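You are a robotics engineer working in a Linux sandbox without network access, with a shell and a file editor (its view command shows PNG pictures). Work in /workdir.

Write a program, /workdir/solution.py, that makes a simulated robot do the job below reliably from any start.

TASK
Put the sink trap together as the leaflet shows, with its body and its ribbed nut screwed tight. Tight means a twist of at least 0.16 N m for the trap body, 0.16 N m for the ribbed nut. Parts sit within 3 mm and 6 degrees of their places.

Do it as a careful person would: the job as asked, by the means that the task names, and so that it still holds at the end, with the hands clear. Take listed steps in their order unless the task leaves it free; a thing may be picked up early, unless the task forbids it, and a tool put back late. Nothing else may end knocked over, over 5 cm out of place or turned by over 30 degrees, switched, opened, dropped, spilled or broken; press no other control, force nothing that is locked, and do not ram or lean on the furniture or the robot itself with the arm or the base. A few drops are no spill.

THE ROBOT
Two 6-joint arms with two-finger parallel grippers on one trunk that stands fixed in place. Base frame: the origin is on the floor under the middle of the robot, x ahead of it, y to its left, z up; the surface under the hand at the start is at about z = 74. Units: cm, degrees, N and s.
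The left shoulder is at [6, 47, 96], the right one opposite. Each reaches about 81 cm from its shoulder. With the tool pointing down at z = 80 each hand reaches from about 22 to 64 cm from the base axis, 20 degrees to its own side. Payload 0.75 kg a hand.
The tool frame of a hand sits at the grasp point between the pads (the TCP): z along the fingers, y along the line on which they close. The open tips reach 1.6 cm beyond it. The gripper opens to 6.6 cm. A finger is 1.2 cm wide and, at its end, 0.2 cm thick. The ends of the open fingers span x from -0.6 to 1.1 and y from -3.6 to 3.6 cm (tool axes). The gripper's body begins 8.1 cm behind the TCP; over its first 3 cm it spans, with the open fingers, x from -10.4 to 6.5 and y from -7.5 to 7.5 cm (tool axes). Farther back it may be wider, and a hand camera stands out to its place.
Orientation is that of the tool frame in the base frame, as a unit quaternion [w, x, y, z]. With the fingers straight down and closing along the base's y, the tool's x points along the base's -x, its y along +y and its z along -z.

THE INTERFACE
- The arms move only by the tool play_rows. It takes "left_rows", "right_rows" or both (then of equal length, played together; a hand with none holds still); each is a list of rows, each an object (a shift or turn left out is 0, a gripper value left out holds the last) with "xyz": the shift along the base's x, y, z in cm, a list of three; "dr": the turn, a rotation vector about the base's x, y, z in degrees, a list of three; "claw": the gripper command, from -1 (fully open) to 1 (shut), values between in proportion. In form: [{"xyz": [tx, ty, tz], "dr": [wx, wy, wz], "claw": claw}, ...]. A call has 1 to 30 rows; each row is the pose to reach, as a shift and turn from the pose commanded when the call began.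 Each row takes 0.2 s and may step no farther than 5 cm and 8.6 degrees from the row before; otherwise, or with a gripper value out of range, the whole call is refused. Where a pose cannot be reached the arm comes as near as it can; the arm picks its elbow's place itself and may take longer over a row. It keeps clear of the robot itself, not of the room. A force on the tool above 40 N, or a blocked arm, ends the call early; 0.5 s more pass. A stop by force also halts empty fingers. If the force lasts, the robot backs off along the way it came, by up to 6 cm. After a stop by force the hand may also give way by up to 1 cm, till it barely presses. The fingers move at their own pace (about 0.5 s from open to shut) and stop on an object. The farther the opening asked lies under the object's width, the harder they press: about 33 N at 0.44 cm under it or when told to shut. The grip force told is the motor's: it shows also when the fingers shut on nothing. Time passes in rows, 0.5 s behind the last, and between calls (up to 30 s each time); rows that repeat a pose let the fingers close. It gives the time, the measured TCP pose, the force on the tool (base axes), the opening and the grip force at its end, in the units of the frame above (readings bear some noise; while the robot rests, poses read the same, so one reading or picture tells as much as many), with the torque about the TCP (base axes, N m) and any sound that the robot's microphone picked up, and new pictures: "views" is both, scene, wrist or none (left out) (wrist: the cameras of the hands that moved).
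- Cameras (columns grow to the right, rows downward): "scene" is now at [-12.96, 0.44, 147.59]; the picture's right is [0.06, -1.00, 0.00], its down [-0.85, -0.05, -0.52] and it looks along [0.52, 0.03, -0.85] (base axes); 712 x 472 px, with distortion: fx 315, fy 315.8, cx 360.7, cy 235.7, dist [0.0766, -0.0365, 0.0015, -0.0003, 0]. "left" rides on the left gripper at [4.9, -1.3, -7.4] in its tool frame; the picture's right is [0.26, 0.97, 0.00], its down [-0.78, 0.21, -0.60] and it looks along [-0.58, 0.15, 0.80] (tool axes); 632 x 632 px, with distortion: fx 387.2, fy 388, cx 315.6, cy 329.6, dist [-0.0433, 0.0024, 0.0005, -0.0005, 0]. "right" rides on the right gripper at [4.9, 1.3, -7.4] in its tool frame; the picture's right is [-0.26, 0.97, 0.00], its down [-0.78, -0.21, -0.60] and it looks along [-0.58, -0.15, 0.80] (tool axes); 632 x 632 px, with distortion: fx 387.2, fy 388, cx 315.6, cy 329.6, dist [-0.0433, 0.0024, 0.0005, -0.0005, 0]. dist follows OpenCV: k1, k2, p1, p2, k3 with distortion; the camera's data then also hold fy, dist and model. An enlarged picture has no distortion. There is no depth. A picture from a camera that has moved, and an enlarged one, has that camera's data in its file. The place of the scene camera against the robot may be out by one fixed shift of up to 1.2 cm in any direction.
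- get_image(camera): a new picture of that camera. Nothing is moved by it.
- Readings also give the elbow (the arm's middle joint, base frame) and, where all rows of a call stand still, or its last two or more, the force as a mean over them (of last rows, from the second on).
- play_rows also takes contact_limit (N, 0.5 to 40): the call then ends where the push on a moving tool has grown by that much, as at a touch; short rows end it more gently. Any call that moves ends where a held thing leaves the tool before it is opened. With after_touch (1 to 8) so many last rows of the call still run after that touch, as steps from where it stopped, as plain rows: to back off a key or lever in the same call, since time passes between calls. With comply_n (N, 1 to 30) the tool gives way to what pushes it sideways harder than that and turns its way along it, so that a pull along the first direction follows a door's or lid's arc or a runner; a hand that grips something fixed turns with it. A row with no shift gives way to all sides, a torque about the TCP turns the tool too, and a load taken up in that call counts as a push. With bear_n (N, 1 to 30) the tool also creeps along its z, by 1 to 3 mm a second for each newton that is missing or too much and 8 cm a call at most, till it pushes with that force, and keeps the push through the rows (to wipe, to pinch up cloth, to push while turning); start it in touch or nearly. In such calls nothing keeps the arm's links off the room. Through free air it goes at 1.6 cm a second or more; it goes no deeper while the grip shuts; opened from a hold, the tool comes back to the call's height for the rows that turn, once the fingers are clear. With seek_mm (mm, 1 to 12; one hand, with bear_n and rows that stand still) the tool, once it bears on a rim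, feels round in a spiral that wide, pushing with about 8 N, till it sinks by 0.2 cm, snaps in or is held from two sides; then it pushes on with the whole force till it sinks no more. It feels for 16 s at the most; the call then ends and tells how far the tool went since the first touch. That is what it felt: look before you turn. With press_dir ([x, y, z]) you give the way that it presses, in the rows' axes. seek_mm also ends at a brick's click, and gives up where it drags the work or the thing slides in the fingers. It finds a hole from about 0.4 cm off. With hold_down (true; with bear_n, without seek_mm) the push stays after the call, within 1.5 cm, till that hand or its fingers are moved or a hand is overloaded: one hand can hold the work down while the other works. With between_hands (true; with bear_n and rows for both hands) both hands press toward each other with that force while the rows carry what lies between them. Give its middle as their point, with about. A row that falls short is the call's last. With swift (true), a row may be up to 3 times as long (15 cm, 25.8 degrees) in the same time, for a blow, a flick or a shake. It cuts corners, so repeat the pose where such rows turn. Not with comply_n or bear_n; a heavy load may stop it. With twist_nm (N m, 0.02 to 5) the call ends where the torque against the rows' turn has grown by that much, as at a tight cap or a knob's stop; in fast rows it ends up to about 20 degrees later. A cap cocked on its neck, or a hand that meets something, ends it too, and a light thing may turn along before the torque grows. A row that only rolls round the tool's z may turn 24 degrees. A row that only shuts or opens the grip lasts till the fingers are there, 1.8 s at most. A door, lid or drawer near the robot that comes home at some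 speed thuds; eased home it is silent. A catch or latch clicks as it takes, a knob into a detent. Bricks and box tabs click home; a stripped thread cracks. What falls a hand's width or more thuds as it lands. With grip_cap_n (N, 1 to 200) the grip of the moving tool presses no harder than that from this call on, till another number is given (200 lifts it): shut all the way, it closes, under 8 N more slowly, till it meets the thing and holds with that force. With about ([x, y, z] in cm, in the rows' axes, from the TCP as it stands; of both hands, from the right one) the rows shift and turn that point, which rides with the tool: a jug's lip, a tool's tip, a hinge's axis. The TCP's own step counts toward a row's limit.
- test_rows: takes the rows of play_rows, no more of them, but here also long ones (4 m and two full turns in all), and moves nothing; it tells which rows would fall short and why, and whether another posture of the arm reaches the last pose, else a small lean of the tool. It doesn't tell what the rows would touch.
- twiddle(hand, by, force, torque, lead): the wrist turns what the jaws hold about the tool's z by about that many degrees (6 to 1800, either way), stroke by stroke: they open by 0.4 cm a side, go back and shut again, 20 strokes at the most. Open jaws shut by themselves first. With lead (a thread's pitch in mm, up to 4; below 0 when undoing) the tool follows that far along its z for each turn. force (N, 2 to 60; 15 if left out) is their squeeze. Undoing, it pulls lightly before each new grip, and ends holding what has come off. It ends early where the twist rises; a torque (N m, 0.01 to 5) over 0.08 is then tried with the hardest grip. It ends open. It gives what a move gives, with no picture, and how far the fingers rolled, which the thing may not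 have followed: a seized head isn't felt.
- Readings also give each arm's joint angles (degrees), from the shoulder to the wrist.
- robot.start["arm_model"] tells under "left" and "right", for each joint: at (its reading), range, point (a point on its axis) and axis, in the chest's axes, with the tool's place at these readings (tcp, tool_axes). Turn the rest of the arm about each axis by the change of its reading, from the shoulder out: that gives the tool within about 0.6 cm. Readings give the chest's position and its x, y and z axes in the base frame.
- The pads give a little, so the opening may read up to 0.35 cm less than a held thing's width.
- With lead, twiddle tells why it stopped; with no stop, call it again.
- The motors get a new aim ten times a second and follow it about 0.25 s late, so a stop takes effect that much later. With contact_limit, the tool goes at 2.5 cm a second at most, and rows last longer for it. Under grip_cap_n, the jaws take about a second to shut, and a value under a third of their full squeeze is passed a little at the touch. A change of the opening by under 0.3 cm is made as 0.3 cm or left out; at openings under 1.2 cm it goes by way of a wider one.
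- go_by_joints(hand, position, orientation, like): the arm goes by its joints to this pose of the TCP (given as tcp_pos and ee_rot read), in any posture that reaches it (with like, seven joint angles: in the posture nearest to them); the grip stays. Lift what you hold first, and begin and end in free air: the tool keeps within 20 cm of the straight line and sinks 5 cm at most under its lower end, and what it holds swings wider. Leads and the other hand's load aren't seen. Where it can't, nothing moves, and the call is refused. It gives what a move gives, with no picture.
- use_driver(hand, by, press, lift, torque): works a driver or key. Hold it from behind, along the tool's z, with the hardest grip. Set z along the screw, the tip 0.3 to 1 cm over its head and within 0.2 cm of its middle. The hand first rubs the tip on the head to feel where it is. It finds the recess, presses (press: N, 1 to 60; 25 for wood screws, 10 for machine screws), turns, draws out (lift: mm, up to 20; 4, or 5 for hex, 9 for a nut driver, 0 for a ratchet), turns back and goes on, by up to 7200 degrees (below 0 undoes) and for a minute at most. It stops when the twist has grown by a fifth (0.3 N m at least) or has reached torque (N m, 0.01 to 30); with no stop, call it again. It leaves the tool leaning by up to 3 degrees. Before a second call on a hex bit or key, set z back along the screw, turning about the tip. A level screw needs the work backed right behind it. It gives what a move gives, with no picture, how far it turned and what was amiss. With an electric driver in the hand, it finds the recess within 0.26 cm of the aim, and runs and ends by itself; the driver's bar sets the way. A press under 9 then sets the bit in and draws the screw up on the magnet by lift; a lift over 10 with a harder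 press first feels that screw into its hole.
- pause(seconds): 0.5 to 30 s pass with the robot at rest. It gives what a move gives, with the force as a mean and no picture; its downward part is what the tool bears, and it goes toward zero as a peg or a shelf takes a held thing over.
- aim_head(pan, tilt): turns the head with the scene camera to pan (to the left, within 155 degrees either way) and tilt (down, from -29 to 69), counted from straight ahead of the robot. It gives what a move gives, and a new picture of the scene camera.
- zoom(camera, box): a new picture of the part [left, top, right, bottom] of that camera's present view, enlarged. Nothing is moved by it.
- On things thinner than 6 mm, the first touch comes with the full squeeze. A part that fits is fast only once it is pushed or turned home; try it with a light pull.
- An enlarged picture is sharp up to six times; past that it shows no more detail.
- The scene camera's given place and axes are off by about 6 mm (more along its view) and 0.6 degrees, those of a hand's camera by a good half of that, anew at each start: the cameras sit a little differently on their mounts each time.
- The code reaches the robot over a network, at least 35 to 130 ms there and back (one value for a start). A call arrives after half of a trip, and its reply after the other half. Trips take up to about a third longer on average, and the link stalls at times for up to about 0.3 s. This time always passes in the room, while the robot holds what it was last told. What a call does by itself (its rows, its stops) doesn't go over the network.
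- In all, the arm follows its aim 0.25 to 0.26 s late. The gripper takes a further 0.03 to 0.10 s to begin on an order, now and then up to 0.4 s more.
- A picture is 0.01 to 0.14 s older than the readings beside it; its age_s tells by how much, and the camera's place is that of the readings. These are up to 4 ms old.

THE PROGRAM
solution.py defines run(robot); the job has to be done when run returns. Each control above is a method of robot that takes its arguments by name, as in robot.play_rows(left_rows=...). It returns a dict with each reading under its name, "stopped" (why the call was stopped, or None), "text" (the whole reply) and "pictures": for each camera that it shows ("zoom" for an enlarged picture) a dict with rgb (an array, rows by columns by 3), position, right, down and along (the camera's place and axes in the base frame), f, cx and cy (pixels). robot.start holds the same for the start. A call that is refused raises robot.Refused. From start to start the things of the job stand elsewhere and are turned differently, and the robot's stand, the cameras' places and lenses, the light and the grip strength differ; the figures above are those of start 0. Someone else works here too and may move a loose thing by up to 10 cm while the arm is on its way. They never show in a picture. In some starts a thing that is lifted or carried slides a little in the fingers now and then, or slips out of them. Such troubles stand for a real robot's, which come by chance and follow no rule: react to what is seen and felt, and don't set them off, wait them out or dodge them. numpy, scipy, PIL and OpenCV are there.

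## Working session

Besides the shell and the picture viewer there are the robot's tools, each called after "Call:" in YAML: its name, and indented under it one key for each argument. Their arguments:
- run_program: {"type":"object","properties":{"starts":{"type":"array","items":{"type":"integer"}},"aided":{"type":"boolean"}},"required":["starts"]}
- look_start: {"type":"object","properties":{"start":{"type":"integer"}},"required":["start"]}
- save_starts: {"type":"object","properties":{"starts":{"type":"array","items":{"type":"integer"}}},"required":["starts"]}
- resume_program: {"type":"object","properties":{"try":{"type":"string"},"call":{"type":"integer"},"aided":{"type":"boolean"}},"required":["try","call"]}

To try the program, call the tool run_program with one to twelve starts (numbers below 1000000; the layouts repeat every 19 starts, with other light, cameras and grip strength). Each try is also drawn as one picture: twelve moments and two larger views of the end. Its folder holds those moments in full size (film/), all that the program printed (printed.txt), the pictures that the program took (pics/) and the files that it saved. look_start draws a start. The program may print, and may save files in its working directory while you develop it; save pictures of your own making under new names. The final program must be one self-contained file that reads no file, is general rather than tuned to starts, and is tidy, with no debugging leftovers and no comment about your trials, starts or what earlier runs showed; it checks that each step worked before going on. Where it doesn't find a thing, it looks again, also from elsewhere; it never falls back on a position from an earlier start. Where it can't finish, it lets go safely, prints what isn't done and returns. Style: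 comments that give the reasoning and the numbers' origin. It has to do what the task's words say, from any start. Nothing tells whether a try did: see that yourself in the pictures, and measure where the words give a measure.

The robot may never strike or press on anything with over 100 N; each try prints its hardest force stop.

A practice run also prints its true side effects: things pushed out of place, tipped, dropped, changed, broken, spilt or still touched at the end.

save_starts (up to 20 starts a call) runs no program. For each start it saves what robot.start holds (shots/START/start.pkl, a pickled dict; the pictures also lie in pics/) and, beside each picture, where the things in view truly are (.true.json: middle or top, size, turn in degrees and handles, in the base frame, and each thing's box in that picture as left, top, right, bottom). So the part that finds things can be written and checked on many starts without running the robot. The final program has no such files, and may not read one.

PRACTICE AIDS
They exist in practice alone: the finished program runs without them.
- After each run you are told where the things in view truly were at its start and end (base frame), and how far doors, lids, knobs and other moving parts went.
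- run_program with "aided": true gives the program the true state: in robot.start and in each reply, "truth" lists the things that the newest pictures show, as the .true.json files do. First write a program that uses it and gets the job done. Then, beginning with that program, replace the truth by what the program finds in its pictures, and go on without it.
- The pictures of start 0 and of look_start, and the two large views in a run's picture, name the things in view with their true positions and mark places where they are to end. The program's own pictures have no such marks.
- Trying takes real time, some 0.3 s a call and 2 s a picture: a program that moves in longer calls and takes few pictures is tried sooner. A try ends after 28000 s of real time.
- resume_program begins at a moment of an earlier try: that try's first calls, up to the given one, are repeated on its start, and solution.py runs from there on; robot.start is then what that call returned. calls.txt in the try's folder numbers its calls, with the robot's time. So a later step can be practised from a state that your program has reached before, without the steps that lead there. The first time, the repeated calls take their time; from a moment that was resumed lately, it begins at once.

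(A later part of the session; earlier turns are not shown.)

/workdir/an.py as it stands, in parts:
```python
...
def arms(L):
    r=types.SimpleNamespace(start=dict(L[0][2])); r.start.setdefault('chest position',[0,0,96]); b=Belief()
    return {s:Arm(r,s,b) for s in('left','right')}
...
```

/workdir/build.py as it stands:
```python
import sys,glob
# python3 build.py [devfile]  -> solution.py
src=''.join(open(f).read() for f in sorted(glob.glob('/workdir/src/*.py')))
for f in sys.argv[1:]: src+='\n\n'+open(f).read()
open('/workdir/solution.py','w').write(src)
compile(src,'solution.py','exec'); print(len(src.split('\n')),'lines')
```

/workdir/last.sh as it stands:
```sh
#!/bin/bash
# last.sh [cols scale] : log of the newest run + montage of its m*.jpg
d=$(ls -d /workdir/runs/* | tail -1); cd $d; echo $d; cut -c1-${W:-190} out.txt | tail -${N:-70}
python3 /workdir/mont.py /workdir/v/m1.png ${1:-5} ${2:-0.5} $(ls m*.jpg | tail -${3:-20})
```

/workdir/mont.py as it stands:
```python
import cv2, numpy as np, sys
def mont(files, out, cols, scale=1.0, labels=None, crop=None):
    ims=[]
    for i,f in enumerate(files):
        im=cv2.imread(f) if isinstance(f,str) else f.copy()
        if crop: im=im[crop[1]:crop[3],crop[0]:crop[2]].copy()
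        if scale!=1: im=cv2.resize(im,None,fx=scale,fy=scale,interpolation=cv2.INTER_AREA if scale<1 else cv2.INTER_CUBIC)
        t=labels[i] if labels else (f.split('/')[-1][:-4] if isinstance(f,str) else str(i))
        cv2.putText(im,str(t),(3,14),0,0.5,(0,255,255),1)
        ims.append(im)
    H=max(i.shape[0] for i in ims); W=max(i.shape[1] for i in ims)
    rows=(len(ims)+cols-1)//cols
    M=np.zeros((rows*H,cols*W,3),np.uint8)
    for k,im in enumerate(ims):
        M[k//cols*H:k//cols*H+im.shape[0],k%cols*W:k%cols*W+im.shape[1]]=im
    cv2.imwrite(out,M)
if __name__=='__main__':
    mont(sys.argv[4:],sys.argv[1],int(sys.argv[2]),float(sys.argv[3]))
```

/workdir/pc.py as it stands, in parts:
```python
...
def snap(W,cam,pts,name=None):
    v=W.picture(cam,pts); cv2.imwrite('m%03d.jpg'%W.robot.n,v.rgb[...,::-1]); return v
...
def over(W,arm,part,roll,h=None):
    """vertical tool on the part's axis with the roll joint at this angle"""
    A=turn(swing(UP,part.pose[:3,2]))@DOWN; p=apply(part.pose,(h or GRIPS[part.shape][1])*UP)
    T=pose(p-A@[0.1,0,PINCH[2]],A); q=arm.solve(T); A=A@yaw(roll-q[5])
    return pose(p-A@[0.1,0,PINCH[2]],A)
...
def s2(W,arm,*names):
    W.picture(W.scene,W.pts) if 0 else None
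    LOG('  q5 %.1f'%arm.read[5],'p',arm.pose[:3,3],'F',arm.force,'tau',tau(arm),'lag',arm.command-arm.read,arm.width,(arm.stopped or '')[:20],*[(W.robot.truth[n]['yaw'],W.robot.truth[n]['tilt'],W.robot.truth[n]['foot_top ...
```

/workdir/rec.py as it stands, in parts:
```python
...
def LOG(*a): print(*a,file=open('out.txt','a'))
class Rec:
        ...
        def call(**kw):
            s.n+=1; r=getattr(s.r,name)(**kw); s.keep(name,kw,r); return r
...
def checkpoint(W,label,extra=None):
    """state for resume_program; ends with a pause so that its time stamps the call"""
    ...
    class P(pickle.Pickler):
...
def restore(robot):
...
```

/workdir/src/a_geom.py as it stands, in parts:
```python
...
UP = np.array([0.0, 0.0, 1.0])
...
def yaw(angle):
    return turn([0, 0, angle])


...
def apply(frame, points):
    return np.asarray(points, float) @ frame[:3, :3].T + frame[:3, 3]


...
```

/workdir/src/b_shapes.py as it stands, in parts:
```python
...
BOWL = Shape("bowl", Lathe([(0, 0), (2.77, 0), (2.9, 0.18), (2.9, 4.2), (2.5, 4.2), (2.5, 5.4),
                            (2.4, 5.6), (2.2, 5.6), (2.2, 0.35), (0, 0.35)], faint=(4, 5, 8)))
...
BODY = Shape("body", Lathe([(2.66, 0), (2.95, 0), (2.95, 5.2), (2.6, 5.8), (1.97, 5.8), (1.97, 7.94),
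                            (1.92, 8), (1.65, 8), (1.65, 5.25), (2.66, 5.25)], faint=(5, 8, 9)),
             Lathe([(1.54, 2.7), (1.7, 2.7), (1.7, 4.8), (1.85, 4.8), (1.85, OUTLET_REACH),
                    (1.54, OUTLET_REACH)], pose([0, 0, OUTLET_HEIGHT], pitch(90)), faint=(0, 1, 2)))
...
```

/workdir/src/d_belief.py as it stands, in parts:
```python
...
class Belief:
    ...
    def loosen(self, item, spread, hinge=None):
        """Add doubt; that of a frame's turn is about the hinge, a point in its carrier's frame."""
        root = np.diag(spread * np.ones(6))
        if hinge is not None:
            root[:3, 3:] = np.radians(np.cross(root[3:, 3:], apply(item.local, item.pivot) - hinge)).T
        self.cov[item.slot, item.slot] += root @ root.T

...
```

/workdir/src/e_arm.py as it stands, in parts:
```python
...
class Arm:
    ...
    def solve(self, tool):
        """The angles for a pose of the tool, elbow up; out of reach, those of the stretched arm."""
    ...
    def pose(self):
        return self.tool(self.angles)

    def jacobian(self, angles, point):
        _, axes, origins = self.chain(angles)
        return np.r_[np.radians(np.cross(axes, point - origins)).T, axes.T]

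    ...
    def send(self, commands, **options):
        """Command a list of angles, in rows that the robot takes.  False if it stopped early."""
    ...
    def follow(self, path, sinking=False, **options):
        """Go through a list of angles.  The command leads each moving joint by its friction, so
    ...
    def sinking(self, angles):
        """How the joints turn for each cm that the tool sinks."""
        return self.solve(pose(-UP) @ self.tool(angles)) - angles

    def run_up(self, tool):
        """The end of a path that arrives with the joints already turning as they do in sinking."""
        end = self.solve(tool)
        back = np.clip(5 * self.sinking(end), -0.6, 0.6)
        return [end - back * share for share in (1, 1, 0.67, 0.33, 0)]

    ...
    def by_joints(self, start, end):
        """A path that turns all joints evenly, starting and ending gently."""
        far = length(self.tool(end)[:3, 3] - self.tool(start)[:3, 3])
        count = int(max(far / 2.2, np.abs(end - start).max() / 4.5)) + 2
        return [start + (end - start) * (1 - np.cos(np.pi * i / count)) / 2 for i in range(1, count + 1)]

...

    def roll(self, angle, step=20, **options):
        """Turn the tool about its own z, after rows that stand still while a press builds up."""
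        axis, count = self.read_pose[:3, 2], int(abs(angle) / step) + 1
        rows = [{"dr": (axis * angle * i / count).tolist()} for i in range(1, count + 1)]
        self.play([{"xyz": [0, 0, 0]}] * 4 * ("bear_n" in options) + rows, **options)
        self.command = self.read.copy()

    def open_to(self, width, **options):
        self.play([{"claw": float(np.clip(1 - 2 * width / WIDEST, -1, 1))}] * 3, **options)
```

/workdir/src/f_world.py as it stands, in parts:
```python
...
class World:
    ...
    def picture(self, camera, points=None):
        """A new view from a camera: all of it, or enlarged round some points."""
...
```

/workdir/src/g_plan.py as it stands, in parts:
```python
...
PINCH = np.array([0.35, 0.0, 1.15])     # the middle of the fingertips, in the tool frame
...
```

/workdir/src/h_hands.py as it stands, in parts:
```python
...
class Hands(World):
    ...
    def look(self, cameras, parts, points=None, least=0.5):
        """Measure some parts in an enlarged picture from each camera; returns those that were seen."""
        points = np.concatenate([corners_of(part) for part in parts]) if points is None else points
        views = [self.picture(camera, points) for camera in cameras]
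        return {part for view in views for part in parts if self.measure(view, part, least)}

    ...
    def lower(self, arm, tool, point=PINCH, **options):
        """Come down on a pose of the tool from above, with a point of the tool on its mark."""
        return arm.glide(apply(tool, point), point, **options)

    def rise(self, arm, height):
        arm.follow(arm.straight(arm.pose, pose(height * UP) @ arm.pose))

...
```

View /workdir/runs/026_start19/film.png

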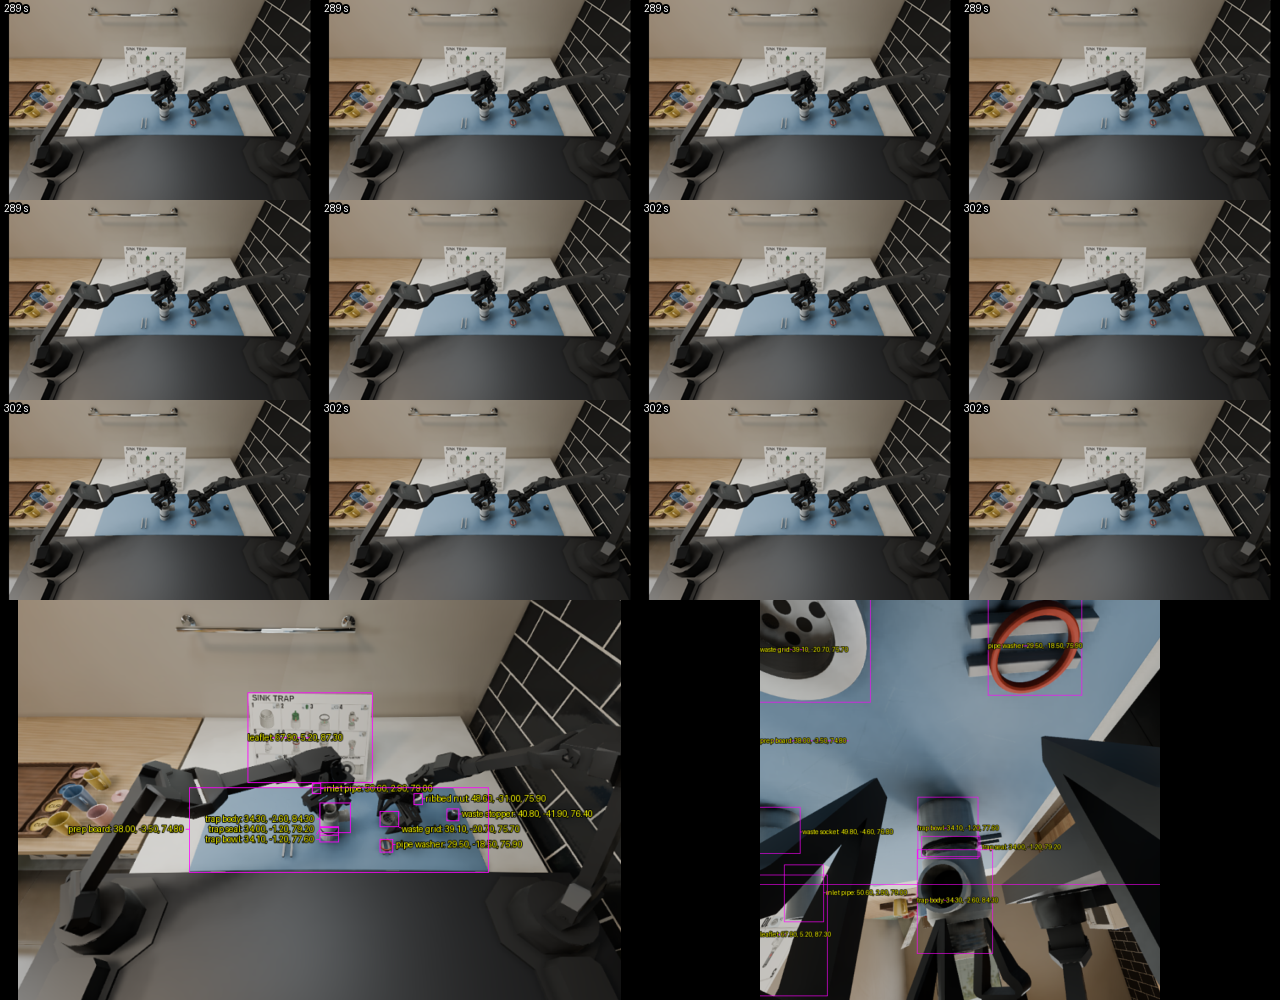

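```bash
cd /workdir
python3 - <<'E'
s=open('src/e_arm.py').read()
a=s.index("    def roll(self"); b=s.index("    def open_to(self")
s=s[:a]+s[b:]
open('src/e_arm.py','w').write(s)
s=open('pc.py').read()
s=s.replace("A@[0.1,0,PINCH[2]]","A@[0,0,PINCH[2]]")
open('pc.py','w').write(s)
E
cat > p6.py <<'E'
def press(arm,force):
    J=arm.jacobian(arm.angles,arm.pose[:3,3])
    return -force*np.degrees(J[2])/100*np.array([0,1/4.6,1/4.0,0,0,0])
def probe(robot):
    W,label,_=restore(robot); P=W.parts; part=P[BODY]; bowl=P[BOWL]; arm=W.arms[0]
    for a in W.arms: a.command=a.command-a.droop
    W.pts=apply(bowl.pose,[(x,y,z) for x in(-4,4) for y in(-4,4) for z in(0,15)]); N=('body','bowl')
    for stroke in range(6):
        W.rise(arm,2.6)
        T=over(W,arm,part,-150); arm.follow(arm.by_joints(arm.angles,arm.solve(pose(2.6*UP)@T)))
        W.belief.loosen(bowl,[.15,.15,0,0,0,0])
        W.look([arm.camera,arm.other.camera],[part,bowl],W.pts)
        T=over(W,arm,part,-150); arm.follow(arm.run_up(pose(2*UP)@T),sinking=True); W.lower(arm,T,[0,0,PINCH[2]])
        arm.open_to(0); s2(W,arm,*N)
        if abs(arm.width-3.9)>.2: break
        dq=press(arm,18); LOG(dq); arm.send([arm.command+dq]*2); s2(W,arm,*N); q0=arm.read[5]
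        for k in range(6):
            ok=arm.send([arm.command+[0,0,0,0,0,50]+.042*arm.sinking(arm.angles)]*2,twist_nm=.3); W.picture(arm.other.camera,W.pts) if 0 else None; s2(W,arm,*N)
            if not ok: LOG(arm.reply['text'][-300:]); break
        snap(W,arm.other.camera,W.pts)
        if ok: arm.send([arm.command-dq]*2); s2(W,arm,*N)
        arm.open_to(5.5); s2(W,arm,*N)
        turned=arm.read[5]-q0; part.local=part.local@pose(-turned/360*.3*UP,yaw(-turned)); W.belief.loosen(part,[0.02,0.02,.1,.3,.3,8])
        checkpoint(W,'stroke%d'%stroke)
        if not ok: break
    W.rise(arm,3); W.look([arm.camera,arm.other.camera],[part,bowl],W.pts); LOG(part.local[:3,3]); checkpoint(W,'screwed')
E
python3 build.py rec.py pc.py p6.py
```

```text
1355 lines
```

Call:
resume_program:
  try: "024_start19"
  call: 173
  aided: true

```text
start 19: the program ran to its end; ended at 497 s after 112 calls; force stops 0; side effects: none; picture: runs/027_start19/film.png
truly, at the start (base frame, cm): dirt basket middle [37.0, 23.5, 78.2], turned -110.0 degrees; trap seal middle [29.5, 11.5, 75.8], turned -90.0 degrees; inlet pipe middle [50.6, 2.9, 79.0], turned 33.0 degrees; pipe washer middle [29.5, -18.5, 75.9], turned -90.0 degrees; waste socket middle [49.8, -4.6, 76.8], turned 69.0 degrees; waste grid middle [39.1, -20.7, 75.7], turned 122.0 degrees; waste stopper middle [40.8, -41.9, 76.4], turned 60.0 degrees; trap body middle [37.2, 7.7, 77.4], turned -85.0 degrees; ribbed nut middle [48.6, -31.0, 75.9], turned 177.0 degrees; trap bowl middle [42.0, -3.5, 77.6], turned -90.0 degrees; prep board middle [38.0, -3.5, 74.8], turned -90.0 degrees; leaflet middle [67.9, 5.2, 87.3], turned -92.0 degrees
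truly, at the end (base frame, cm): trap seal middle [33.3, -0.2, 79.2], turned 25.0 degrees; inlet pipe middle [50.6, 2.9, 79.0], turned 33.0 degrees; pipe washer middle [29.5, -18.5, 75.9], turned -90.0 degrees; waste socket middle [49.8, -4.6, 76.8], turned 69.0 degrees; waste grid middle [39.1, -20.7, 75.7], turned 122.0 degrees; waste stopper middle [40.8, -41.9, 76.4], turned 60.0 degrees; trap body middle [31.9, -0.1, 83.4], turned 176.0 degrees; ribbed nut middle [48.6, -31.0, 75.9], turned 177.0 degrees; trap bowl middle [33.3, -0.2, 77.6], turned -157.0 degrees; prep board middle [38.0, -3.5, 74.8], turned -90.0 degrees; leaflet middle [67.9, 5.2, 87.3], turned -92.0 degrees
```

```bash
cd /workdir && W=230 N=100 ./last.sh 6 0.35 18
```

```text
/workdir/runs/027_start19
   m 177 left body + 0.68/1 [ 0.   -0.03 -0.  ] rot 0.1 lean 0.3 [34.   -1.04 80.31]
   m 177 left bowl + 0.88/19 [-0.02  0.02 -0.  ] rot 0.0 lean 0.0 [34.02 -0.92 74.8 ]
   m 177 right body + 0.69/1 [-0.02  0.01  0.  ] rot 0.0 lean 0.4 [33.98 -1.02 80.31]
   m 177 right bowl + 0.71/5 [-0.01 -0.03 -0.  ] rot 0.0 lean 0.0 [33.99 -0.94 74.8 ]
   glide 181 False 22,9,-114(36|1) 9,1,-104(42|2) 9,3,-69(47|2) END -1,1,-46 slack 0.11
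  q5 -151.0 p [33.98 -1.13 88.82] F [-4.34  7.33  2.55] tau [-0.06 -0.5   1.54 -0.03  2.03  0.01] lag [ 0.12  1.59  0.11 -0.17 -0.53  0.26] 3.84  (-55.0, 0, 80.3, '') (-58.0, 0, 74.8, [33.9, -1.1])
[ 0.    2.18  1.33 -0.   -0.   -0.  ]
  q5 -150.9 p [34.01 -1.1  88.79] F [  7.  -11.3  25.7] tau [  0.22 -15.   -10.46   0.2   -2.37   0.  ] lag [ 0.02  3.82  1.28 -0.01 -0.4   0.16] 3.84  (-55.0, 0, 80.3, '') (-58.0, 0, 74.8, [33.9, -1.1])
  q5 -100.3 p [33.96 -1.04 88.7 ] F [-3.5  6.  16.2] tau [ 0.06 -8.97 -3.63  0.03  0.99 -0.06] lag [-0.55  3.38  1.99  1.63 -1.3  -0.52] 3.85  (-105.0, 0, 80.3, '') (-58.0, 0, 74.8, [33.9, -1.0])
  q5 -50.4 p [33.93 -0.93 88.61] F [-3.   4.  17.9] tau [-0.29 -9.67 -4.15 -0.2   1.09 -0.04] lag [-0.75  1.58  5.24  2.09 -4.64 -0.35] 3.85  (-155.0, 0, 80.2, '') (-59.0, 0, 74.8, [33.8, -1.0])
  q5 -0.8 p [33.97 -0.91 88.47] F [-4.7  7.8 17.9] tau [-0.03 -9.55 -3.41 -0.05  1.81 -0.05] lag [-0.46 -0.45  8.85  1.15 -7.82  0.04] 3.84  (155.0, 0, 80.2, '') (-60.0, 0, 74.8, [33.8, -1.0])
  q5 48.7 p [34.03 -0.93 88.35] F [-1.2  1.4 18.8] tau [ -0.11 -10.62  -5.23   0.29   0.38  -0.1 ] lag [ 0.25 -1.04  9.8  -0.95 -8.5   0.57] 3.88  (105.0, 0, 80.1, '') (-61.0, 0, 74.8, [33.8, -0.9])
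  q5 98.1 p [33.97 -0.97 88.29] F [  7.1 -12.6  22.2] tau [ -0.01 -13.59  -9.7    0.11  -2.75  -0.09] lag [ 0.71  0.41  7.04 -2.02 -6.04  1.09] 3.88  (54.0, 1, 80.1, '') (-63.0, 0, 74.8, [33.7, -0.9])
  q5 148.5 p [33.91 -0.95 88.17] F [  5.4 -10.8  22.8] tau [ -0.32 -13.43  -9.29  -0.11  -2.1   -0.08] lag [ 0.69  2.63  2.76 -1.82 -2.2   0.76] 3.88  (3.0, 0, 80.0, '') (-63.0, 0, 74.8, [33.7, -0.8])
  q5 148.5 p [34.02 -1.09 88.24] F [-9.5 15.3  0.8] tau [-0.24  0.62  3.58 -0.17  3.3  -0.07] lag [ 0.66 -0.04  2.48 -1.83 -2.69  0.74] 3.86  (3.0, 1, 80.0, '') (-63.0, 1, 74.8, [33.8, -0.9])
  q5 148.5 p [34.   -1.09 88.14] F [ 5.15 -8.73  2.27] tau [ 0.04 -1.75 -2.7   0.01 -1.71  0.01] lag [ 0.67 -0.01  2.24 -1.82 -2.46  0.75] 5.46  (3.0, 0, 80.1, '') (-63.0, 0, 74.8, [33.8, -0.9])
== checkpoint stroke0 t 321.6 n 193
   m 199 left body + 0.67/2 [-0.11  0.16 -0.  ] rot 2.2 lean 0.3 [33.87 -0.88 80.06]
   m 199 left bowl + 0.86/4 [-0.01  0.01 -0.  ] rot 0.0 lean 0.0 [33.87 -0.78 74.8 ]
   m 199 right body + 0.74/1 [-0.01  0.    0.02] rot 0.0 lean 0.4 [33.85 -0.85 80.08]
   m 199 right bowl + 0.69/4 [-0.01 -0.01 -0.  ] rot 0.0 lean 0.0 [33.85 -0.78 74.79]
   glide 203 False 9,-10,-131(34|3) -3,-11,-113(31|3) 2,1,-65(53|3) END -4,2,-61 slack 0.13
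  q5 -150.7 p [33.83 -0.96 88.73] F [-3.29  6.36  2.25] tau [ 0.18 -0.74  1.03 -0.09  1.43  0.01] lag [-0.08  1.61  0.24 -0.07 -0.39 -0.19] 3.89  (3.0, 0, 80.1, '') (-63.0, 0, 74.8, [33.8, -0.9])
[ 0.    2.17  1.34 -0.   -0.    0.  ]
  q5 -150.7 p [33.85 -0.85 88.72] F [  8.5 -14.6  23.7] tau [  0.04 -14.12 -10.87   0.02  -3.17  -0.02] lag [-0.14  3.99  1.16 -0.13 -0.22 -0.21] 3.89  (3.0, 0, 80.0, '') (-63.0, 0, 74.8, [33.8, -0.9])
  q5 -100.4 p [33.78 -0.83 88.63] F [-5.3  7.4 17. ] tau [-0.43 -9.25 -3.38 -0.17  1.34 -0.05] lag [-0.66  3.56  1.85  1.48 -1.05 -0.54] 3.9  (-46.0, 0, 80.0, '') (-64.0, 0, 74.8, [33.7, -0.8])
  q5 -50.2 p [33.71 -0.7  88.57] F [-4.3  8.2 15.9] tau [ 0.25 -8.59 -2.96  0.02  1.49 -0.02] lag [-0.89  1.98  4.73  2.1  -4.27 -0.67] 3.89  (-96.0, 0, 79.9, '') (-64.0, 0, 74.8, [33.7, -0.8])
  q5 -0.9 p [33.77 -0.65 88.43] F [-5.2  9.8 16.6] tau [ 0.29 -8.66 -2.57  0.15  2.13 -0.06] lag [-0.65  0.07  8.09  1.22 -7.39  0.04] 3.89  (-145.0, 0, 79.9, '') (-65.0, 0, 74.8, [33.6, -0.8])
  q5 48.4 p [33.8  -0.69 88.33] F [ 1.5 -0.5 19.5] tau [  0.65 -11.06  -5.99   0.38  -0.12  -0.08] lag [ 0.05 -0.59  9.2  -0.74 -8.25  0.68] 3.91  (165.0, 0, 79.9, '') (-66.0, 0, 74.8, [33.6, -0.7])
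  q5 98.1 p [33.78 -0.73 88.24] F [ 4.7 -7.3 22.5] tau [  0.31 -13.07  -8.41   0.24  -1.44  -0.09] lag [ 0.54  0.68  6.74 -1.99 -5.9   1.02] 3.92  (115.0, 0, 79.8, '') (-67.0, 0, 74.8, [33.6, -0.7])
  q5 147.6 p [33.73 -0.78 88.11] F [ 5.6 -9.8 22.5] tau [  0.01 -13.14  -9.07   0.01  -1.96  -0.03] lag [ 0.6   2.41  3.38 -1.97 -2.61  1.54] 3.88  (67.0, 0, 79.8, '') (-67.0, 0, 74.8, [33.6, -0.7])
  q5 147.9 p [33.77 -0.88 88.19] F [-8.3 15.4 -0.3] tau [ 0.3   1.23  3.92  0.04  3.22 -0.03] lag [ 0.59 -0.    2.65 -1.89 -2.92  1.2 ] 3.88  (67.0, 0, 79.9, '') (-67.0, 0, 74.8, [33.6, -0.8])
  q5 147.9 p [33.75 -0.91 88.18] F [ 0.32 -0.83 -0.05] tau [-0.05 -0.11 -0.26  0.01 -0.24 -0.03] lag [ 0.59 -0.01  2.66 -1.81 -2.88  1.19] 5.48  (67.0, 0, 79.8, '') (-67.0, 0, 74.8, [33.6, -0.8])
== checkpoint stroke1 t 365.6 n 215
   m 221 left body + 0.64/2 [-0.11  0.13 -0.02] rot 1.5 lean 0.3 [33.75 -0.74 79.81]
   m 221 left bowl + 0.76/5 [ 0.01 -0.04 -0.  ] rot 0.0 lean 0.0 [33.76 -0.7  74.79]
   m 221 right body + 0.72/2 [-0.04  0.01 -0.05] rot 0.2 lean 0.3 [33.72 -0.75 79.85]
   m 221 right bowl + 0.62/2 [-0.02  0.03 -0.  ] rot 0.0 lean 0.0 [33.71 -0.67 74.79]
   glide 227 False -11,-11,-218(0|2) 8,5,-107(42|4) -7,5,-106(42|3) 1,-1,-64(34|2) 6,-1,-31(51|4) END -4,-1,-23 slack 0.13
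  q5 -150.7 p [33.72 -0.76 88.05] F [-2.72  4.88  2.91] tau [ 0.08 -1.17  0.52 -0.05  1.11 -0.03] lag [ 0.09  1.84 -0.24 -0.13 -0.15  0.12] 3.9  (67.0, 0, 79.8, '') (-67.0, 0, 74.8, [33.6, -0.8])
[ 0.    2.16  1.33 -0.    0.   -0.  ]
  q5 -150.7 p [33.7  -0.71 88.02] F [ 3.6 -6.6 23.4] tau [ -0.1  -13.56  -8.9   -0.    -1.6    0.  ] lag [ 0.07  4.27  0.53 -0.1   0.29  0.11] 3.9  (67.0, 0, 79.8, '') (-67.0, 0, 74.8, [33.6, -0.8])
  q5 -100.5 p [33.66 -0.62 87.95] F [-2.   1.8 18.9] tau [ -0.42 -10.57  -5.31  -0.09   0.16  -0.03] lag [-0.5   3.88  1.17  1.47 -0.65 -0.11] 3.9  (17.0, 0, 79.8, '') (-68.0, 0, 74.8, [33.6, -0.7])
  q5 -49.9 p [33.62 -0.57 87.9 ] F [-4.7  8.9 16.7] tau [ 0.27 -8.75 -2.78  0.16  1.76 -0.05] lag [-0.78  2.25  4.18  2.24 -3.86 -0.72] 3.9  (-33.0, 0, 79.7, '') (-69.0, 0, 74.8, [33.6, -0.7])
  q5 -0.7 p [33.63 -0.48 87.79] F [-5.   9.  16.9] tau [ 0.16 -8.77 -2.71  0.14  1.97 -0.06] lag [-0.44  0.44  7.41  1.16 -7.19  0.11] 3.9  (-83.0, 0, 79.7, '') (-70.0, 0, 74.8, [33.5, -0.6])
  q5 48.8 p [33.64 -0.48 87.68] F [  6.9 -13.   23.4] tau [ -0.19 -14.03 -10.03   0.14  -2.55  -0.12] lag [ 0.24  0.1   7.92 -0.75 -7.62  0.62] 3.94  (-134.0, 0, 79.6, '') (-72.0, 0, 74.8, [33.5, -0.6])
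  q5 98.2 p [33.65 -0.54 87.58] F [ 4.4 -6.8 23.7] tau [  0.29 -13.76  -8.77   0.29  -1.4   -0.07] lag [ 0.72  1.03  6.06 -2.01 -5.67  1.25] 3.94  (176.0, 0, 79.6, '') (-72.0, 0, 74.8, [33.5, -0.5])
  q5 147.9 p [33.56 -0.57 87.48] F [  5.3 -10.9  23.4] tau [ -0.4  -13.64  -9.58  -0.15  -2.07  -0.06] lag [ 0.84  2.94  2.4  -2.09 -2.06  1.49] 3.92  (125.0, 0, 79.6, '') (-73.0, 0, 74.8, [33.4, -0.5])
  q5 148.4 p [33.59 -0.6  87.51] F [-8.6 14.3 -0.4] tau [-0.21  1.44  4.07 -0.09  3.15  0.04] lag [ 0.81  0.77  1.15 -2.04 -2.04  1.03] 3.92  (125.0, 0, 79.6, '') (-73.0, 0, 74.8, [33.5, -0.6])
  q5 148.4 p [33.58 -0.62 87.55] F [-1.21  1.6  -0.19] tau [-0.13  0.16  0.44  0.02  0.29 -0.01] lag [ 0.76  0.8   1.17 -1.85 -2.05  0.99] 5.52  (125.0, 0, 79.6, '') (-73.0, 0, 74.8, [33.5, -0.6])
== checkpoint stroke2 t 412.4 n 239
   m 245 left body + 0.64/3 [-0.16  0.19  0.01] rot 2.5 lean 0.3 [33.56 -0.53 79.61]
   m 245 left bowl + 0.82/1 [ 0.01 -0.02 -0.  ] rot 0.0 lean 0.0 [33.57 -0.5  74.79]
   m 245 right body + 0.72/1 [-0.01  0.02 -0.04] rot 0.0 lean 0.4 [33.56 -0.52 79.61]
   m 245 right bowl + 0.67/3 [-0.01  0.06  0.  ] rot 0.0 lean 0.0 [33.54 -0.44 74.79]
   glide 251 True -2,-23,-233(8|3) 5,13,-148(14|3) 0,-3,-95(16|4) -4,-1,-58(2|4) 7,-0,-20(2|3) END 4,-2,1 slack 0.09
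  q5 -151.1 p [33.58 -0.52 87.61] F [-2.5   4.24  3.29] tau [-0.02 -1.71 -0.03  0.12  0.67 -0.  ] lag [-0.02  1.56 -0.36  0.03  0.09  0.3 ] 3.84  (125.0, 0, 79.6, '') (-73.0, 0, 74.8, [33.5, -0.6])
[ 0.    2.15  1.33 -0.    0.    0.  ]
  q5 -151.1 p [33.55 -0.46 87.56] F [ 3.1 -6.1 22.3] tau [ -0.21 -13.04  -8.58  -0.02  -1.63   0.01] lag [-0.03  3.84  0.62  0.03  0.28  0.3 ] 3.84  (125.0, 0, 79.6, '') (-73.0, 0, 74.8, [33.5, -0.6])
  q5 -100.4 p [33.49 -0.38 87.51] F [-0.7  0.7 19.1] tau [ -0.14 -10.7   -5.7   -0.03  -0.12   0.01] lag [-0.54  3.68  0.89  1.48 -0.28 -0.38] 3.84  (75.0, 0, 79.5, '') (-73.0, 0, 74.8, [33.4, -0.5])
  q5 -50.4 p [33.44 -0.29 87.42] F [-3.7  7.1 16.9] tau [ 0.27 -8.98 -3.3  -0.04  1.3  -0.07] lag [-0.78  2.16  3.62  2.12 -3.38 -0.38] 3.84  (25.0, 0, 79.5, '') (-74.0, 0, 74.8, [33.4, -0.5])
  q5 -0.8 p [33.38 -0.16 87.36] F [-3.8  7.1 14.9] tau [ 0.22 -7.84 -2.67  0.1   1.39 -0.08] lag [-0.37  0.85  5.99  0.95 -6.15 -0.06] 3.84  (-25.0, 1, 79.4, '') (-76.0, 1, 74.8, [33.3, -0.4])
  q5 48.2 p [33.44 -0.2  87.25] F [-1.8  2.4 18.4] tau [ -0.12 -10.03  -4.72   0.24   0.61  -0.09] lag [ 0.28  0.29  6.89 -0.92 -6.83  0.94] 3.86  (-75.0, 1, 79.4, '') (-78.0, 1, 74.8, [33.2, -0.3])
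  q5 97.2 p [33.85  0.01 87.08] F [ 0.4  4.7 16.6] tau [ 1.67 -9.3  -4.35  0.57  0.38 -0.19] lag [ 0.25  1.36  4.66 -2.19 -4.5   2.03] 3.88  (-123.0, 0, 79.4, '') (-97.0, 0, 74.8, [33.7, 0.0])
  q5 146.4 p [33.67 -0.25 87.  ] F [ 0.9 -1.2 16.5] tau [ 0.42 -9.59 -5.61  0.   -0.66 -0.33] lag [ 0.4   2.86  1.81 -1.76 -1.2   2.74] 3.86  (-172.0, 0, 79.4, '') (-145.0, 0, 74.8, [33.6, -0.3])
  q5 148.1 p [33.64 -0.26 87.02] F [-1.1  1.2  1.1] tau [-0.15 -0.31  0.23 -0.07  0.47 -0.03] lag [ 0.44  0.58  0.77 -1.78 -1.53  1.12] 3.86  (-174.0, 0, 79.4, '') (-147.0, 0, 74.8, [33.5, -0.3])
  q5 148.2 p [33.66 -0.32 87.05] F [-5.84 10.53 -0.62] tau [0.11 1.15 2.99 0.01 2.15 0.01] lag [ 0.45  0.51  0.96 -1.78 -1.56  1.02] 5.46  (-174.0, 0, 79.4, '') (-147.0, 0, 74.8, [33.5, -0.3])
== checkpoint stroke3 t 459.6 n 263
   m 269 left body + 0.62/4 [0.05 0.26 0.06] rot 0.3 lean 0.3 [33.6  -0.2  79.42]
   m 269 left bowl + 0.68/1 [ 0.   -0.01  0.  ] rot 0.0 lean 0.0 [33.59 -0.19 74.79]
   m 269 right body + 0.66/0 [ 0.    0.01 -0.01] rot 0.0 lean 0.4 [33.61 -0.2  79.42]
   m 269 right bowl + 0.70/1 [-0.    0.03 -0.  ] rot 0.0 lean 0.0 [33.59 -0.16 74.79]
   glide 275 False 12,10,-215(45|2) -9,-5,-174(39|3) -2,-4,-99(31|4) 5,0,-51(37|2) 6,1,-32(48|3) END -6,2,-18 slack 0.09
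  q5 -150.5 p [33.6  -0.28 87.63] F [-2.47  4.15  2.73] tau [-0.05 -1.14  0.38 -0.07  0.91  0.02] lag [-0.    1.83  0.14 -0.04 -0.22 -0.12] 3.86  (-174.0, 0, 79.4, '') (-147.0, 0, 74.8, [33.5, -0.3])
[ 0.    2.14  1.33 -0.    0.   -0.  ]
  q5 -150.5 p [33.55 -0.21 87.61] F [ 3.1 -5.  21.5] tau [  0.06 -12.32  -8.     0.03  -1.32   0.03] lag [-0.02  4.53  0.38  0.04  0.72 -0.19] 3.86  (-174.0, 0, 79.4, '') (-147.0, 0, 74.8, [33.5, -0.3])
  q5 -133.6 p [33.38 -0.14 87.41] F [ 5.6 -9.7  4. ] tau [-0.07 -2.71 -3.68 -0.04 -1.82  0.06] lag [0. 0. 0. 0. 0. 0.] 3.84 stopped in row 4 (le (175.0, 0, 79.4, '') (-157.0, 0, 74.8, [33.3, -0.2])
ints allow a turn about the tool's z of: [310.0, -40.0]
chest position: [0.0, -0.01, 96.0]
chest axes: [[1.0, 0.0, 0.0001], [0.0, 1.0, 0.0], [-0.0001, 0.0, 1.0]]
head pan, tilt: [-0.1, 50.1]
stopped in row 4 (left hand): the torque grew by the amount asked; the commanded pose is now the measured one
  q5 -133.8 p [33.4  -0.18 87.36] F [ 4.83 -7.73  2.49] tau [ 0.19 -1.84 -2.82 -0.01 -1.53 -0.03] lag [ 0.02  0.05 -0.19 -0.05  0.35  0.27] 5.54  (176.0, 0, 79.4, '') (-157.0, 0, 74.8, [33.3, -0.2])
== checkpoint stroke4 t 493.3 n 281
   m 284 left body - 0.64/40 [0. 0. 0.] rot 0.0 lean 0.4 [33.61 -0.18 79.4 ]
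   m 284 left bowl + 0.61/32 [-0.01 -0.02 -0.  ] rot 0.0 lean 0.0 [33.59 -0.18 74.79]
   m 284 right body - 0.65/65 [0. 0. 0.] rot 0.0 lean 0.4 [33.61 -0.2  79.4 ]
   m 284 right bowl - 0.47/0 [0. 0. 0.] rot 0.0 lean 0.0 [33.59 -0.18 74.79]
[ 0.   -0.04  4.61]
== checkpoint screwed t 496.9 n 285
```

```bash
cd /workdir && python3 an.py 027 left 0 32 | cut -c1-170; cat > p7.py <<'E'
def probe(robot):
    W,label,_=restore(robot); arm=W.arms[0]
    W.rise(arm,6)
    def show(t): 
        z=arm.read_pose[:3,2]; A=yaw(arm.read[0]); LOG(t,'q',arm.read,'p',arm.read_pose[:3,3],'tilt',np.degrees(z@A)[:2],'lag',arm.command-arm.read,arm.stopped or '')
    show('start')
    for k in range(6):
        arm.send([arm.command+[0,0,0,0,0,50]]*2); show('roll')
    for k in range(6):
        arm.send([arm.command-[0,0,0,0,0,50]]*2); show('roll')
    r=arm.reply; arm.call(robot.go_by_joints,hand='left',position=r['left_tcp_pos'],orientation=r['left_ee_rot']); before=arm.read.copy(); arm.command=arm.read.copy(); show('gbj')
    for k in range(6):
        arm.send([arm.command+[0,0,0,0,0,50]]*2); show('roll')
    for k in range(6):
        arm.send([arm.command-[0,0,0,0,0,50]]*2); show('roll')
    arm.send([arm.command+[0,2.2,1.3,0,0,0]]*2); show('tilt')
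    for k in range(6):
        arm.send([arm.command+[0,0,0,0,0,50]]*2); show('roll')
E
python3 build.py rec.py pc.py p7.py
```

```text
0 start 290.0 1 [0. 0. 0.]  | [33.98 -1.1  88.4 ] [ -59.94   47.18   49.82    0.33   83.57 -100.82] [ 1.01 -2.43  3.03] [0.13 0.14 0.01] 5.54 0.1 
1 play_ 291.7 6 [ 0.03 -0.15  3.83]  | [33.97 -1.15 90.93] [-0.04 -0.04 -4.77  0.02  5.25 -0.01] [ 4.3 -7.3  2.7] [0.28 0.08 0.01] 5.54 0.1 
2 play_ 295.3 15 [-0.07  0.01  0.16]  | [33.95 -1.2  91.39] [ -0.59  -0.48   0.04   1.53  -0.01 -50.54] [ 3.  -6.1  2.3] [0.14 0.09 0.04] 5.54 0.0 
5 play_ 298.0 7 [-0.11  0.15 -2.19]  | [33.73 -1.04 89.68] [ 0.37 -0.31  3.82 -1.36 -3.39  0.34] [-4.4  7.5 -0.8] [-0.16 -0.14  0.01] 5.54 0.1 
6 play_ 299.3 4 [ 0.15 -0.09 -0.46]  | [33.86 -1.11 89.58] [ 0.09  0.16 -0.1  -0.04 -0.29  0.01] [-3.1  6.3  1.4] [0.19 0.04 0.02] 5.54 0.0 
7 play_ 300.7 4 [ 0.03 -0.06 -0.42]  | [33.84 -1.12 89.23] [-0.03  0.34  0.04  0.02 -0.17 -0.06] [-4.21  6.25  1.61] [0.22 0.13 0.06] 5.54 0.1 
8 play_ 302.0 4 [ 0.03 -0.06 -0.28]  | [33.91 -1.2  89.  ] [ 0.01  0.25 -0.03  0.03 -0.35  0.04] [-2.97  5.07  1.64] [0.23 0.14 0.  ] 5.54 0.0 
9 play_ 303.4 3 [0. 0. 0.] 1.0 | [33.91 -1.21 88.99] [-0.   -0.    0.03 -0.   -0.06 -0.  ] [-4.34  7.33  2.55] [ 0.28  0.17 -0.01] 3.84 33.8 
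10 play_ 304.4 2 [-0.48  0.83 -2.76]  | [33.94 -1.18 88.96] [ 0.1  -0.05  0.16 -0.16 -0.13  0.11] [  7.  -11.3  25.7] [0.25 0.05 0.  ] 3.84 33.3 
11 play_ 306.5 8 [-0.    0.   -0.04]  | [33.89 -1.12 88.87] [ 0.57  0.45 -0.67 -1.63  0.84 50.68] [-3.5  6.  16.2] [-0.34 -0.32  0.07] 3.85 32.9 
12 play_ 308.7 8 [-0.    0.   -0.04]  | [33.87 -1.01 88.78] [ 0.2   1.82 -3.19 -0.46  3.28 49.83] [-3.   4.  17.9] [-0.07 -0.06  0.04] 3.85 32.8 
13 play_ 310.8 8 [-0.    0.   -0.04]  | [33.91 -1.   88.64] [-0.3   2.04 -3.55  0.94  3.11 49.61] [-4.7  7.8 17.9] [-0.24 -0.16  0.05] 3.84 32.9 
14 play_ 313.0 8 [-0.    0.   -0.04]  | [33.97 -1.02 88.52] [-0.71  0.6  -0.89  2.1   0.6  49.47] [-1.2  1.4 18.8] [-0.13 -0.39  0.07] 3.88 33.5 
15 play_ 315.1 8 [-0.    0.   -0.04]  | [33.91 -1.06 88.46] [-0.46 -1.44  2.82  1.07 -2.52 49.48] [  7.1 -12.6  22.2] [-0.18 -0.01  0.09] 3.88 33.2 
16 play_ 317.3 8 [-0.    0.   -0.04]  | [33.84 -1.03 88.34] [ 0.03 -2.21  4.34 -0.2  -3.91 50.33] [  5.4 -10.8  22.8] [0.05 0.22 0.09] 3.88 33.0 
18 play_ 318.3 2 [ 0.49 -0.84  2.75]  | [33.96 -1.18 88.41] [ 0.03  0.49 -1.05  0.01  0.49  0.02] [-9.5 15.3  0.8] [-0.26 -0.15  0.06] 3.86 33.2 
19 play_ 320.5 3 [0. 0. 0.] -0.6666666666666667 | [33.94 -1.17 88.31] [-0.01 -0.03  0.25 -0.   -0.23 -0.01] [ 5.15 -8.73  2.27] [0.23 0.19 0.  ] 5.46 0.0 
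20 pause 321.6 1 [0. 0. 0.]  | [33.93 -1.17 88.3 ] [-0.01 -0.02  0.05 -0.   -0.04 -0.  ] [ 4.76 -8.17  1.75] [0.18 0.14 0.03] 5.46 0.1 
21 play_ 323.3 6 [ 0.01 -0.06  3.76]  | [34.14 -1.33 92.64] [-0.53  0.07 -8.39  1.78  8.06  0.17] [ 2.4 -3.7  4.5] [0.26 0.2  0.04] 5.46 0.0 
22 play_ 330.1 30 [0.08 0.01 0.42]  | [34.1  -1.36 92.51] [   0.37    0.      0.19   -1.19   -0.22 -122.65] [-7.2 14.2 -2.9] [-0.18 -0.14 -0.06] 5.46 0.0 
23 play_ 336.6 30 [-0.25  0.06 -1.14]  | [33.74 -1.27 89.75] [   0.92   -1.25    7.57   -3.36   -6.72 -166.43] [  8.6 -15.1   0.8] [ 0.22  0.14 -0.01] 5.46 0.0 
24 play_ 339.2 10 [-0.04  0.08 -0.85]  | [33.71 -1.11 89.7 ] [  0.03  -0.2    0.47   0.08  -0.03 -10.02] [ 4.6 -8.7  1.1] [ 0.26  0.09 -0.04] 5.46 0.0 
27 play_ 341.9 7 [ 0.03  0.27 -0.86]  | [33.85 -0.89 89.62] [ 0.01 -1.62  3.16  0.64 -2.71 -0.25] [ 0.4 -2.2  1.7] [0.16 0.07 0.  ] 5.46 0.0 
28 play_ 343.4 4 [-0.05 -0.1  -0.52]  | [33.91 -0.98 89.44] [-0.01  0.02  0.32  0.04 -0.68 -0.01] [ 1.1 -3.6  2.7] [0.22 0.07 0.  ] 5.46 0.0 
29 play_ 344.7 4 [-0.1  -0.04 -0.45]  | [33.79 -1.   88.96] [-0.11  0.06  0.81 -0.02 -0.84 -0.06] [ 2.9 -4.4  2.7] [ 0.26  0.14 -0.02] 5.46 0.0 
30 play_ 346.1 4 [ 0.01 -0.01 -0.26]  | [33.81 -1.05 88.92] [ 0.01  0.01  0.07 -0.04 -0.23  0.  ] [ 1.53 -2.84  3.4 ] [ 0.27  0.15 -0.03] 5.46 0.1 
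31 play_ 347.4 3 [0. 0. 0.] 1.0 | [33.77 -1.05 88.91] [-0.05  0.01  0.01  0.05  0.03  0.05] [-3.29  6.36  2.25] [-0.08  0.14 -0.01] 3.89 33.1 
1347 lines
```

Call:
resume_program:
  try: "024_start19"
  call: 173
  aided: true

```text
start 19: the program ran to its end; ended at 359 s after 33 calls; force stops 0; side effects: bt body is still touched; picture: runs/028_start19/film.png
truly, at the start (base frame, cm): dirt basket middle [37.0, 23.5, 78.2], turned -110.0 degrees; trap seal middle [29.5, 11.5, 75.8], turned -90.0 degrees; inlet pipe middle [50.6, 2.9, 79.0], turned 33.0 degrees; pipe washer middle [29.5, -18.5, 75.9], turned -90.0 degrees; waste socket middle [49.8, -4.6, 76.8], turned 69.0 degrees; waste grid middle [39.1, -20.7, 75.7], turned 122.0 degrees; waste stopper middle [40.8, -41.9, 76.4], turned 60.0 degrees; trap body middle [37.2, 7.7, 77.4], turned -85.0 degrees; ribbed nut middle [48.6, -31.0, 75.9], turned 177.0 degrees; trap bowl middle [42.0, -3.5, 77.6], turned -90.0 degrees; prep board middle [38.0, -3.5, 74.8], turned -90.0 degrees; leaflet middle [67.9, 5.2, 87.3], turned -92.0 degrees
truly, at the end (base frame, cm): trap seal middle [32.7, -0.7, 79.3], turned 95.0 degrees; inlet pipe middle [50.6, 2.9, 79.0], turned 33.0 degrees; pipe washer middle [29.5, -18.5, 75.9], turned -90.0 degrees; waste socket middle [49.8, -4.6, 76.8], turned 69.0 degrees; waste grid middle [39.1, -20.7, 75.7], turned 122.0 degrees; waste stopper middle [40.8, -41.9, 76.4], turned 60.0 degrees; trap body middle [33.0, -2.0, 84.4], turned -85.0 degrees; ribbed nut middle [48.6, -31.0, 75.9], turned 177.0 degrees; trap bowl middle [32.7, -0.8, 77.7], turned -88.0 degrees; prep board middle [38.0, -3.5, 74.8], turned -90.0 degrees; leaflet middle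 [67.9, 5.2, 87.3], turned -92.0 degrees
```

```bash
cd /workdir && cat $(ls -d runs/* | tail -1)/out.txt
```

```text
start q [ -60.19   47.73   37.53    1.24   96.12 -100.91] p [34.04 -1.06 94.29] tilt [-1.38  1.24] lag [ 0.13 -0.11  0.18 -0.09 -0.15  0.07] 
roll q [-60.04  47.72  37.84   0.31  96.14 -50.93] p [33.83 -1.06 94.14] tilt [-1.7   0.31] lag [-0.02 -0.09 -0.13  0.84 -0.17  0.09] 
roll q [-59.71  49.55  33.16  -0.49  99.75  -0.75] p [33.91 -1.1  94.79] tilt [-2.46 -0.48] lag [-0.36 -1.93  4.55  1.64 -3.78 -0.09] 
roll q [-59.87  52.06  28.47   0.17 103.18  48.81] p [33.98 -1.09 94.76] tilt [-3.7   0.16] lag [-0.2  -4.43  9.24  0.99 -7.22  0.35] 
roll q [-60.28  52.91  27.31   1.49 103.91  98.91] p [34.04 -1.09 94.53] tilt [-4.12  1.45] lag [ 0.22 -5.28 10.4  -0.34 -7.94  0.25] 
roll q [-60.63  52.89  30.09   2.56 101.79 148.41] p [34.06 -1.06 93.14] tilt [-4.77  2.51] lag [ 0.56 -5.26  7.62 -1.41 -5.83  0.75] 
roll q [-60.82  51.    34.42   2.84  98.74 175.05] p [33.93 -1.01 92.76] tilt [-4.16  2.81] lag [ 0.76 -3.37  3.29 -1.69 -2.77 24.11] 
roll q [-60.86  51.61  29.36   2.41 102.57 125.79] p [33.8  -1.18 94.76] tilt [-3.54  2.35] lag [ 0.8  -3.98  8.35 -1.26 -6.6  23.37] 
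roll q [-60.4   52.66  27.72   0.96 103.74  75.98] p [33.76 -1.2  94.56] tilt [-4.11  0.93] lag [ 0.34 -5.04  9.99  0.19 -7.77 23.18] 
roll q [-59.92  52.62  31.21  -0.39 101.31  26.16] p [33.71 -1.1  92.82] tilt [-5.13 -0.39] lag [-0.14 -4.99  6.5   1.54 -5.34 23.  ] 
roll q [-59.72  50.67  35.11  -0.68  98.23 -23.68] p [33.79 -1.06 92.69] tilt [-4.02 -0.68] lag [-0.34 -3.05  2.6   1.84 -2.27 22.84] 
roll q [-60.    48.77  38.54   0.45  95.43 -73.84] p [33.89 -1.   92.76] tilt [-2.73  0.45] lag [-0.06 -1.14 -0.83  0.71  0.54 23.  ] 
roll q [ -60.49   48.27   38.94    1.93   95.37 -124.38] p [33.89 -0.91 93.05] tilt [-2.58  1.92] lag [ 0.43 -0.65 -1.23 -0.78  0.59 23.54] 
gbj q [ -60.53   48.69   38.92    1.97   95.33 -124.4 ] p [33.87 -0.92 92.65] tilt [-2.94  1.96] lag [0. 0. 0. 0. 0. 0.] 
roll q [-60.47  49.12  38.84   1.75  95.89 -74.72] p [33.75 -0.76 92.28] tilt [-3.85  1.74] lag [-0.05 -0.43  0.08  0.22 -0.55  0.32] 
roll q [-60.39  49.68  37.99   1.63  96.31 -24.39] p [33.83 -0.83 92.18] tilt [-3.97  1.62] lag [-0.13 -0.99  0.93  0.34 -0.97 -0.01] 
roll q [-60.4   49.71  38.14   1.87  96.38  25.38] p [33.86 -0.73 92.08] tilt [-4.22  1.86] lag [-0.13 -1.01  0.78  0.1  -1.04  0.22] 
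roll q [-60.48  50.13  36.92   2.2   97.3   75.38] p [33.91 -0.75 92.3 ] tilt [-4.36  2.18] lag [-0.04 -1.44  2.   -0.23 -1.97  0.22] 
roll q [-60.61  50.13  37.71   2.39  96.65 125.03] p [33.85 -0.75 91.9 ] tilt [-4.49  2.37] lag [ 0.08 -1.44  1.21 -0.43 -1.31  0.56] 
roll q [-60.61  50.12  38.47   2.36  96.07 174.89] p [33.82 -0.71 91.52] tilt [-4.65  2.35] lag [ 0.08 -1.42  0.45 -0.4  -0.74  0.71] 
roll q [-60.6   50.15  38.27   2.37  96.13 125.73] p [33.85 -0.74 91.59] tilt [-4.55  2.36] lag [ 0.07 -1.45  0.65 -0.4  -0.8  -0.13] 
roll q [-60.56  50.14  37.92   2.01  96.52  76.  ] p [33.76 -0.78 91.78] tilt [-4.57  1.99] lag [ 0.04 -1.45  1.   -0.04 -1.19 -0.4 ] 
roll q [-60.51  50.2   36.83   1.88  97.42  25.87] p [33.78 -0.8  92.28] tilt [-4.46  1.86] lag [-0.01 -1.51  2.09  0.09 -2.09 -0.28] 
roll q [-60.47  50.22  38.12   1.82  96.37 -24.15] p [33.77 -0.74 91.59] tilt [-4.71  1.81] lag [-0.06 -1.53  0.8   0.15 -1.04 -0.25] 
roll q [-60.45  50.22  38.31   1.63  96.22 -73.9 ] p [33.73 -0.76 91.5 ] tilt [-4.74  1.62] lag [-0.08 -1.53  0.61  0.34 -0.88 -0.5 ] 
roll q [ -60.46   50.18   39.53    1.94   95.23 -124.05] p [33.78 -0.65 90.91] tilt [-4.93  1.94] lag [-0.06 -1.49 -0.61  0.02  0.1  -0.36] 
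tilt q [ -60.46   50.64   40.67    1.95   95.24 -124.33] p [33.56 -0.26 89.91] tilt [-6.53  1.94] lag [-0.06  0.25 -0.45  0.01  0.1  -0.07] 
roll q [-60.47  51.05  40.63   1.63  95.38 -74.44] p [33.42 -0.25 89.54] tilt [-7.03  1.63] lag [-0.06 -0.16 -0.41  0.33 -0.05  0.03] 
roll q [-60.45  51.59  39.69   1.69  96.26 -24.51] p [33.44 -0.2  89.51] tilt [-7.53  1.68] lag [-0.08 -0.7   0.53  0.27 -0.93  0.11] 
roll q [-60.49  52.16  38.74   1.98  96.97  25.35] p [33.5  -0.2  89.46] tilt [-7.84  1.96] lag [-0.03 -1.27  1.48 -0.01 -1.63  0.25] 
roll q [-60.46  52.31  38.74   2.09  96.89  75.54] p [33.57 -0.17 89.31] tilt [-7.92  2.07] lag [-0.07 -1.42  1.48 -0.12 -1.56  0.06] 
roll q [-60.51  52.33  39.61   2.28  96.1  125.21] p [33.57 -0.13 88.85] tilt [-8.01  2.27] lag [-0.02 -1.44  0.61 -0.31 -0.77  0.39] 
roll q [-60.59  52.3   40.33   2.28  95.53 175.08] p [33.47 -0.11 88.5 ] tilt [-8.14  2.27] lag [ 0.06 -1.41 -0.11 -0.32 -0.19  0.51] 
```

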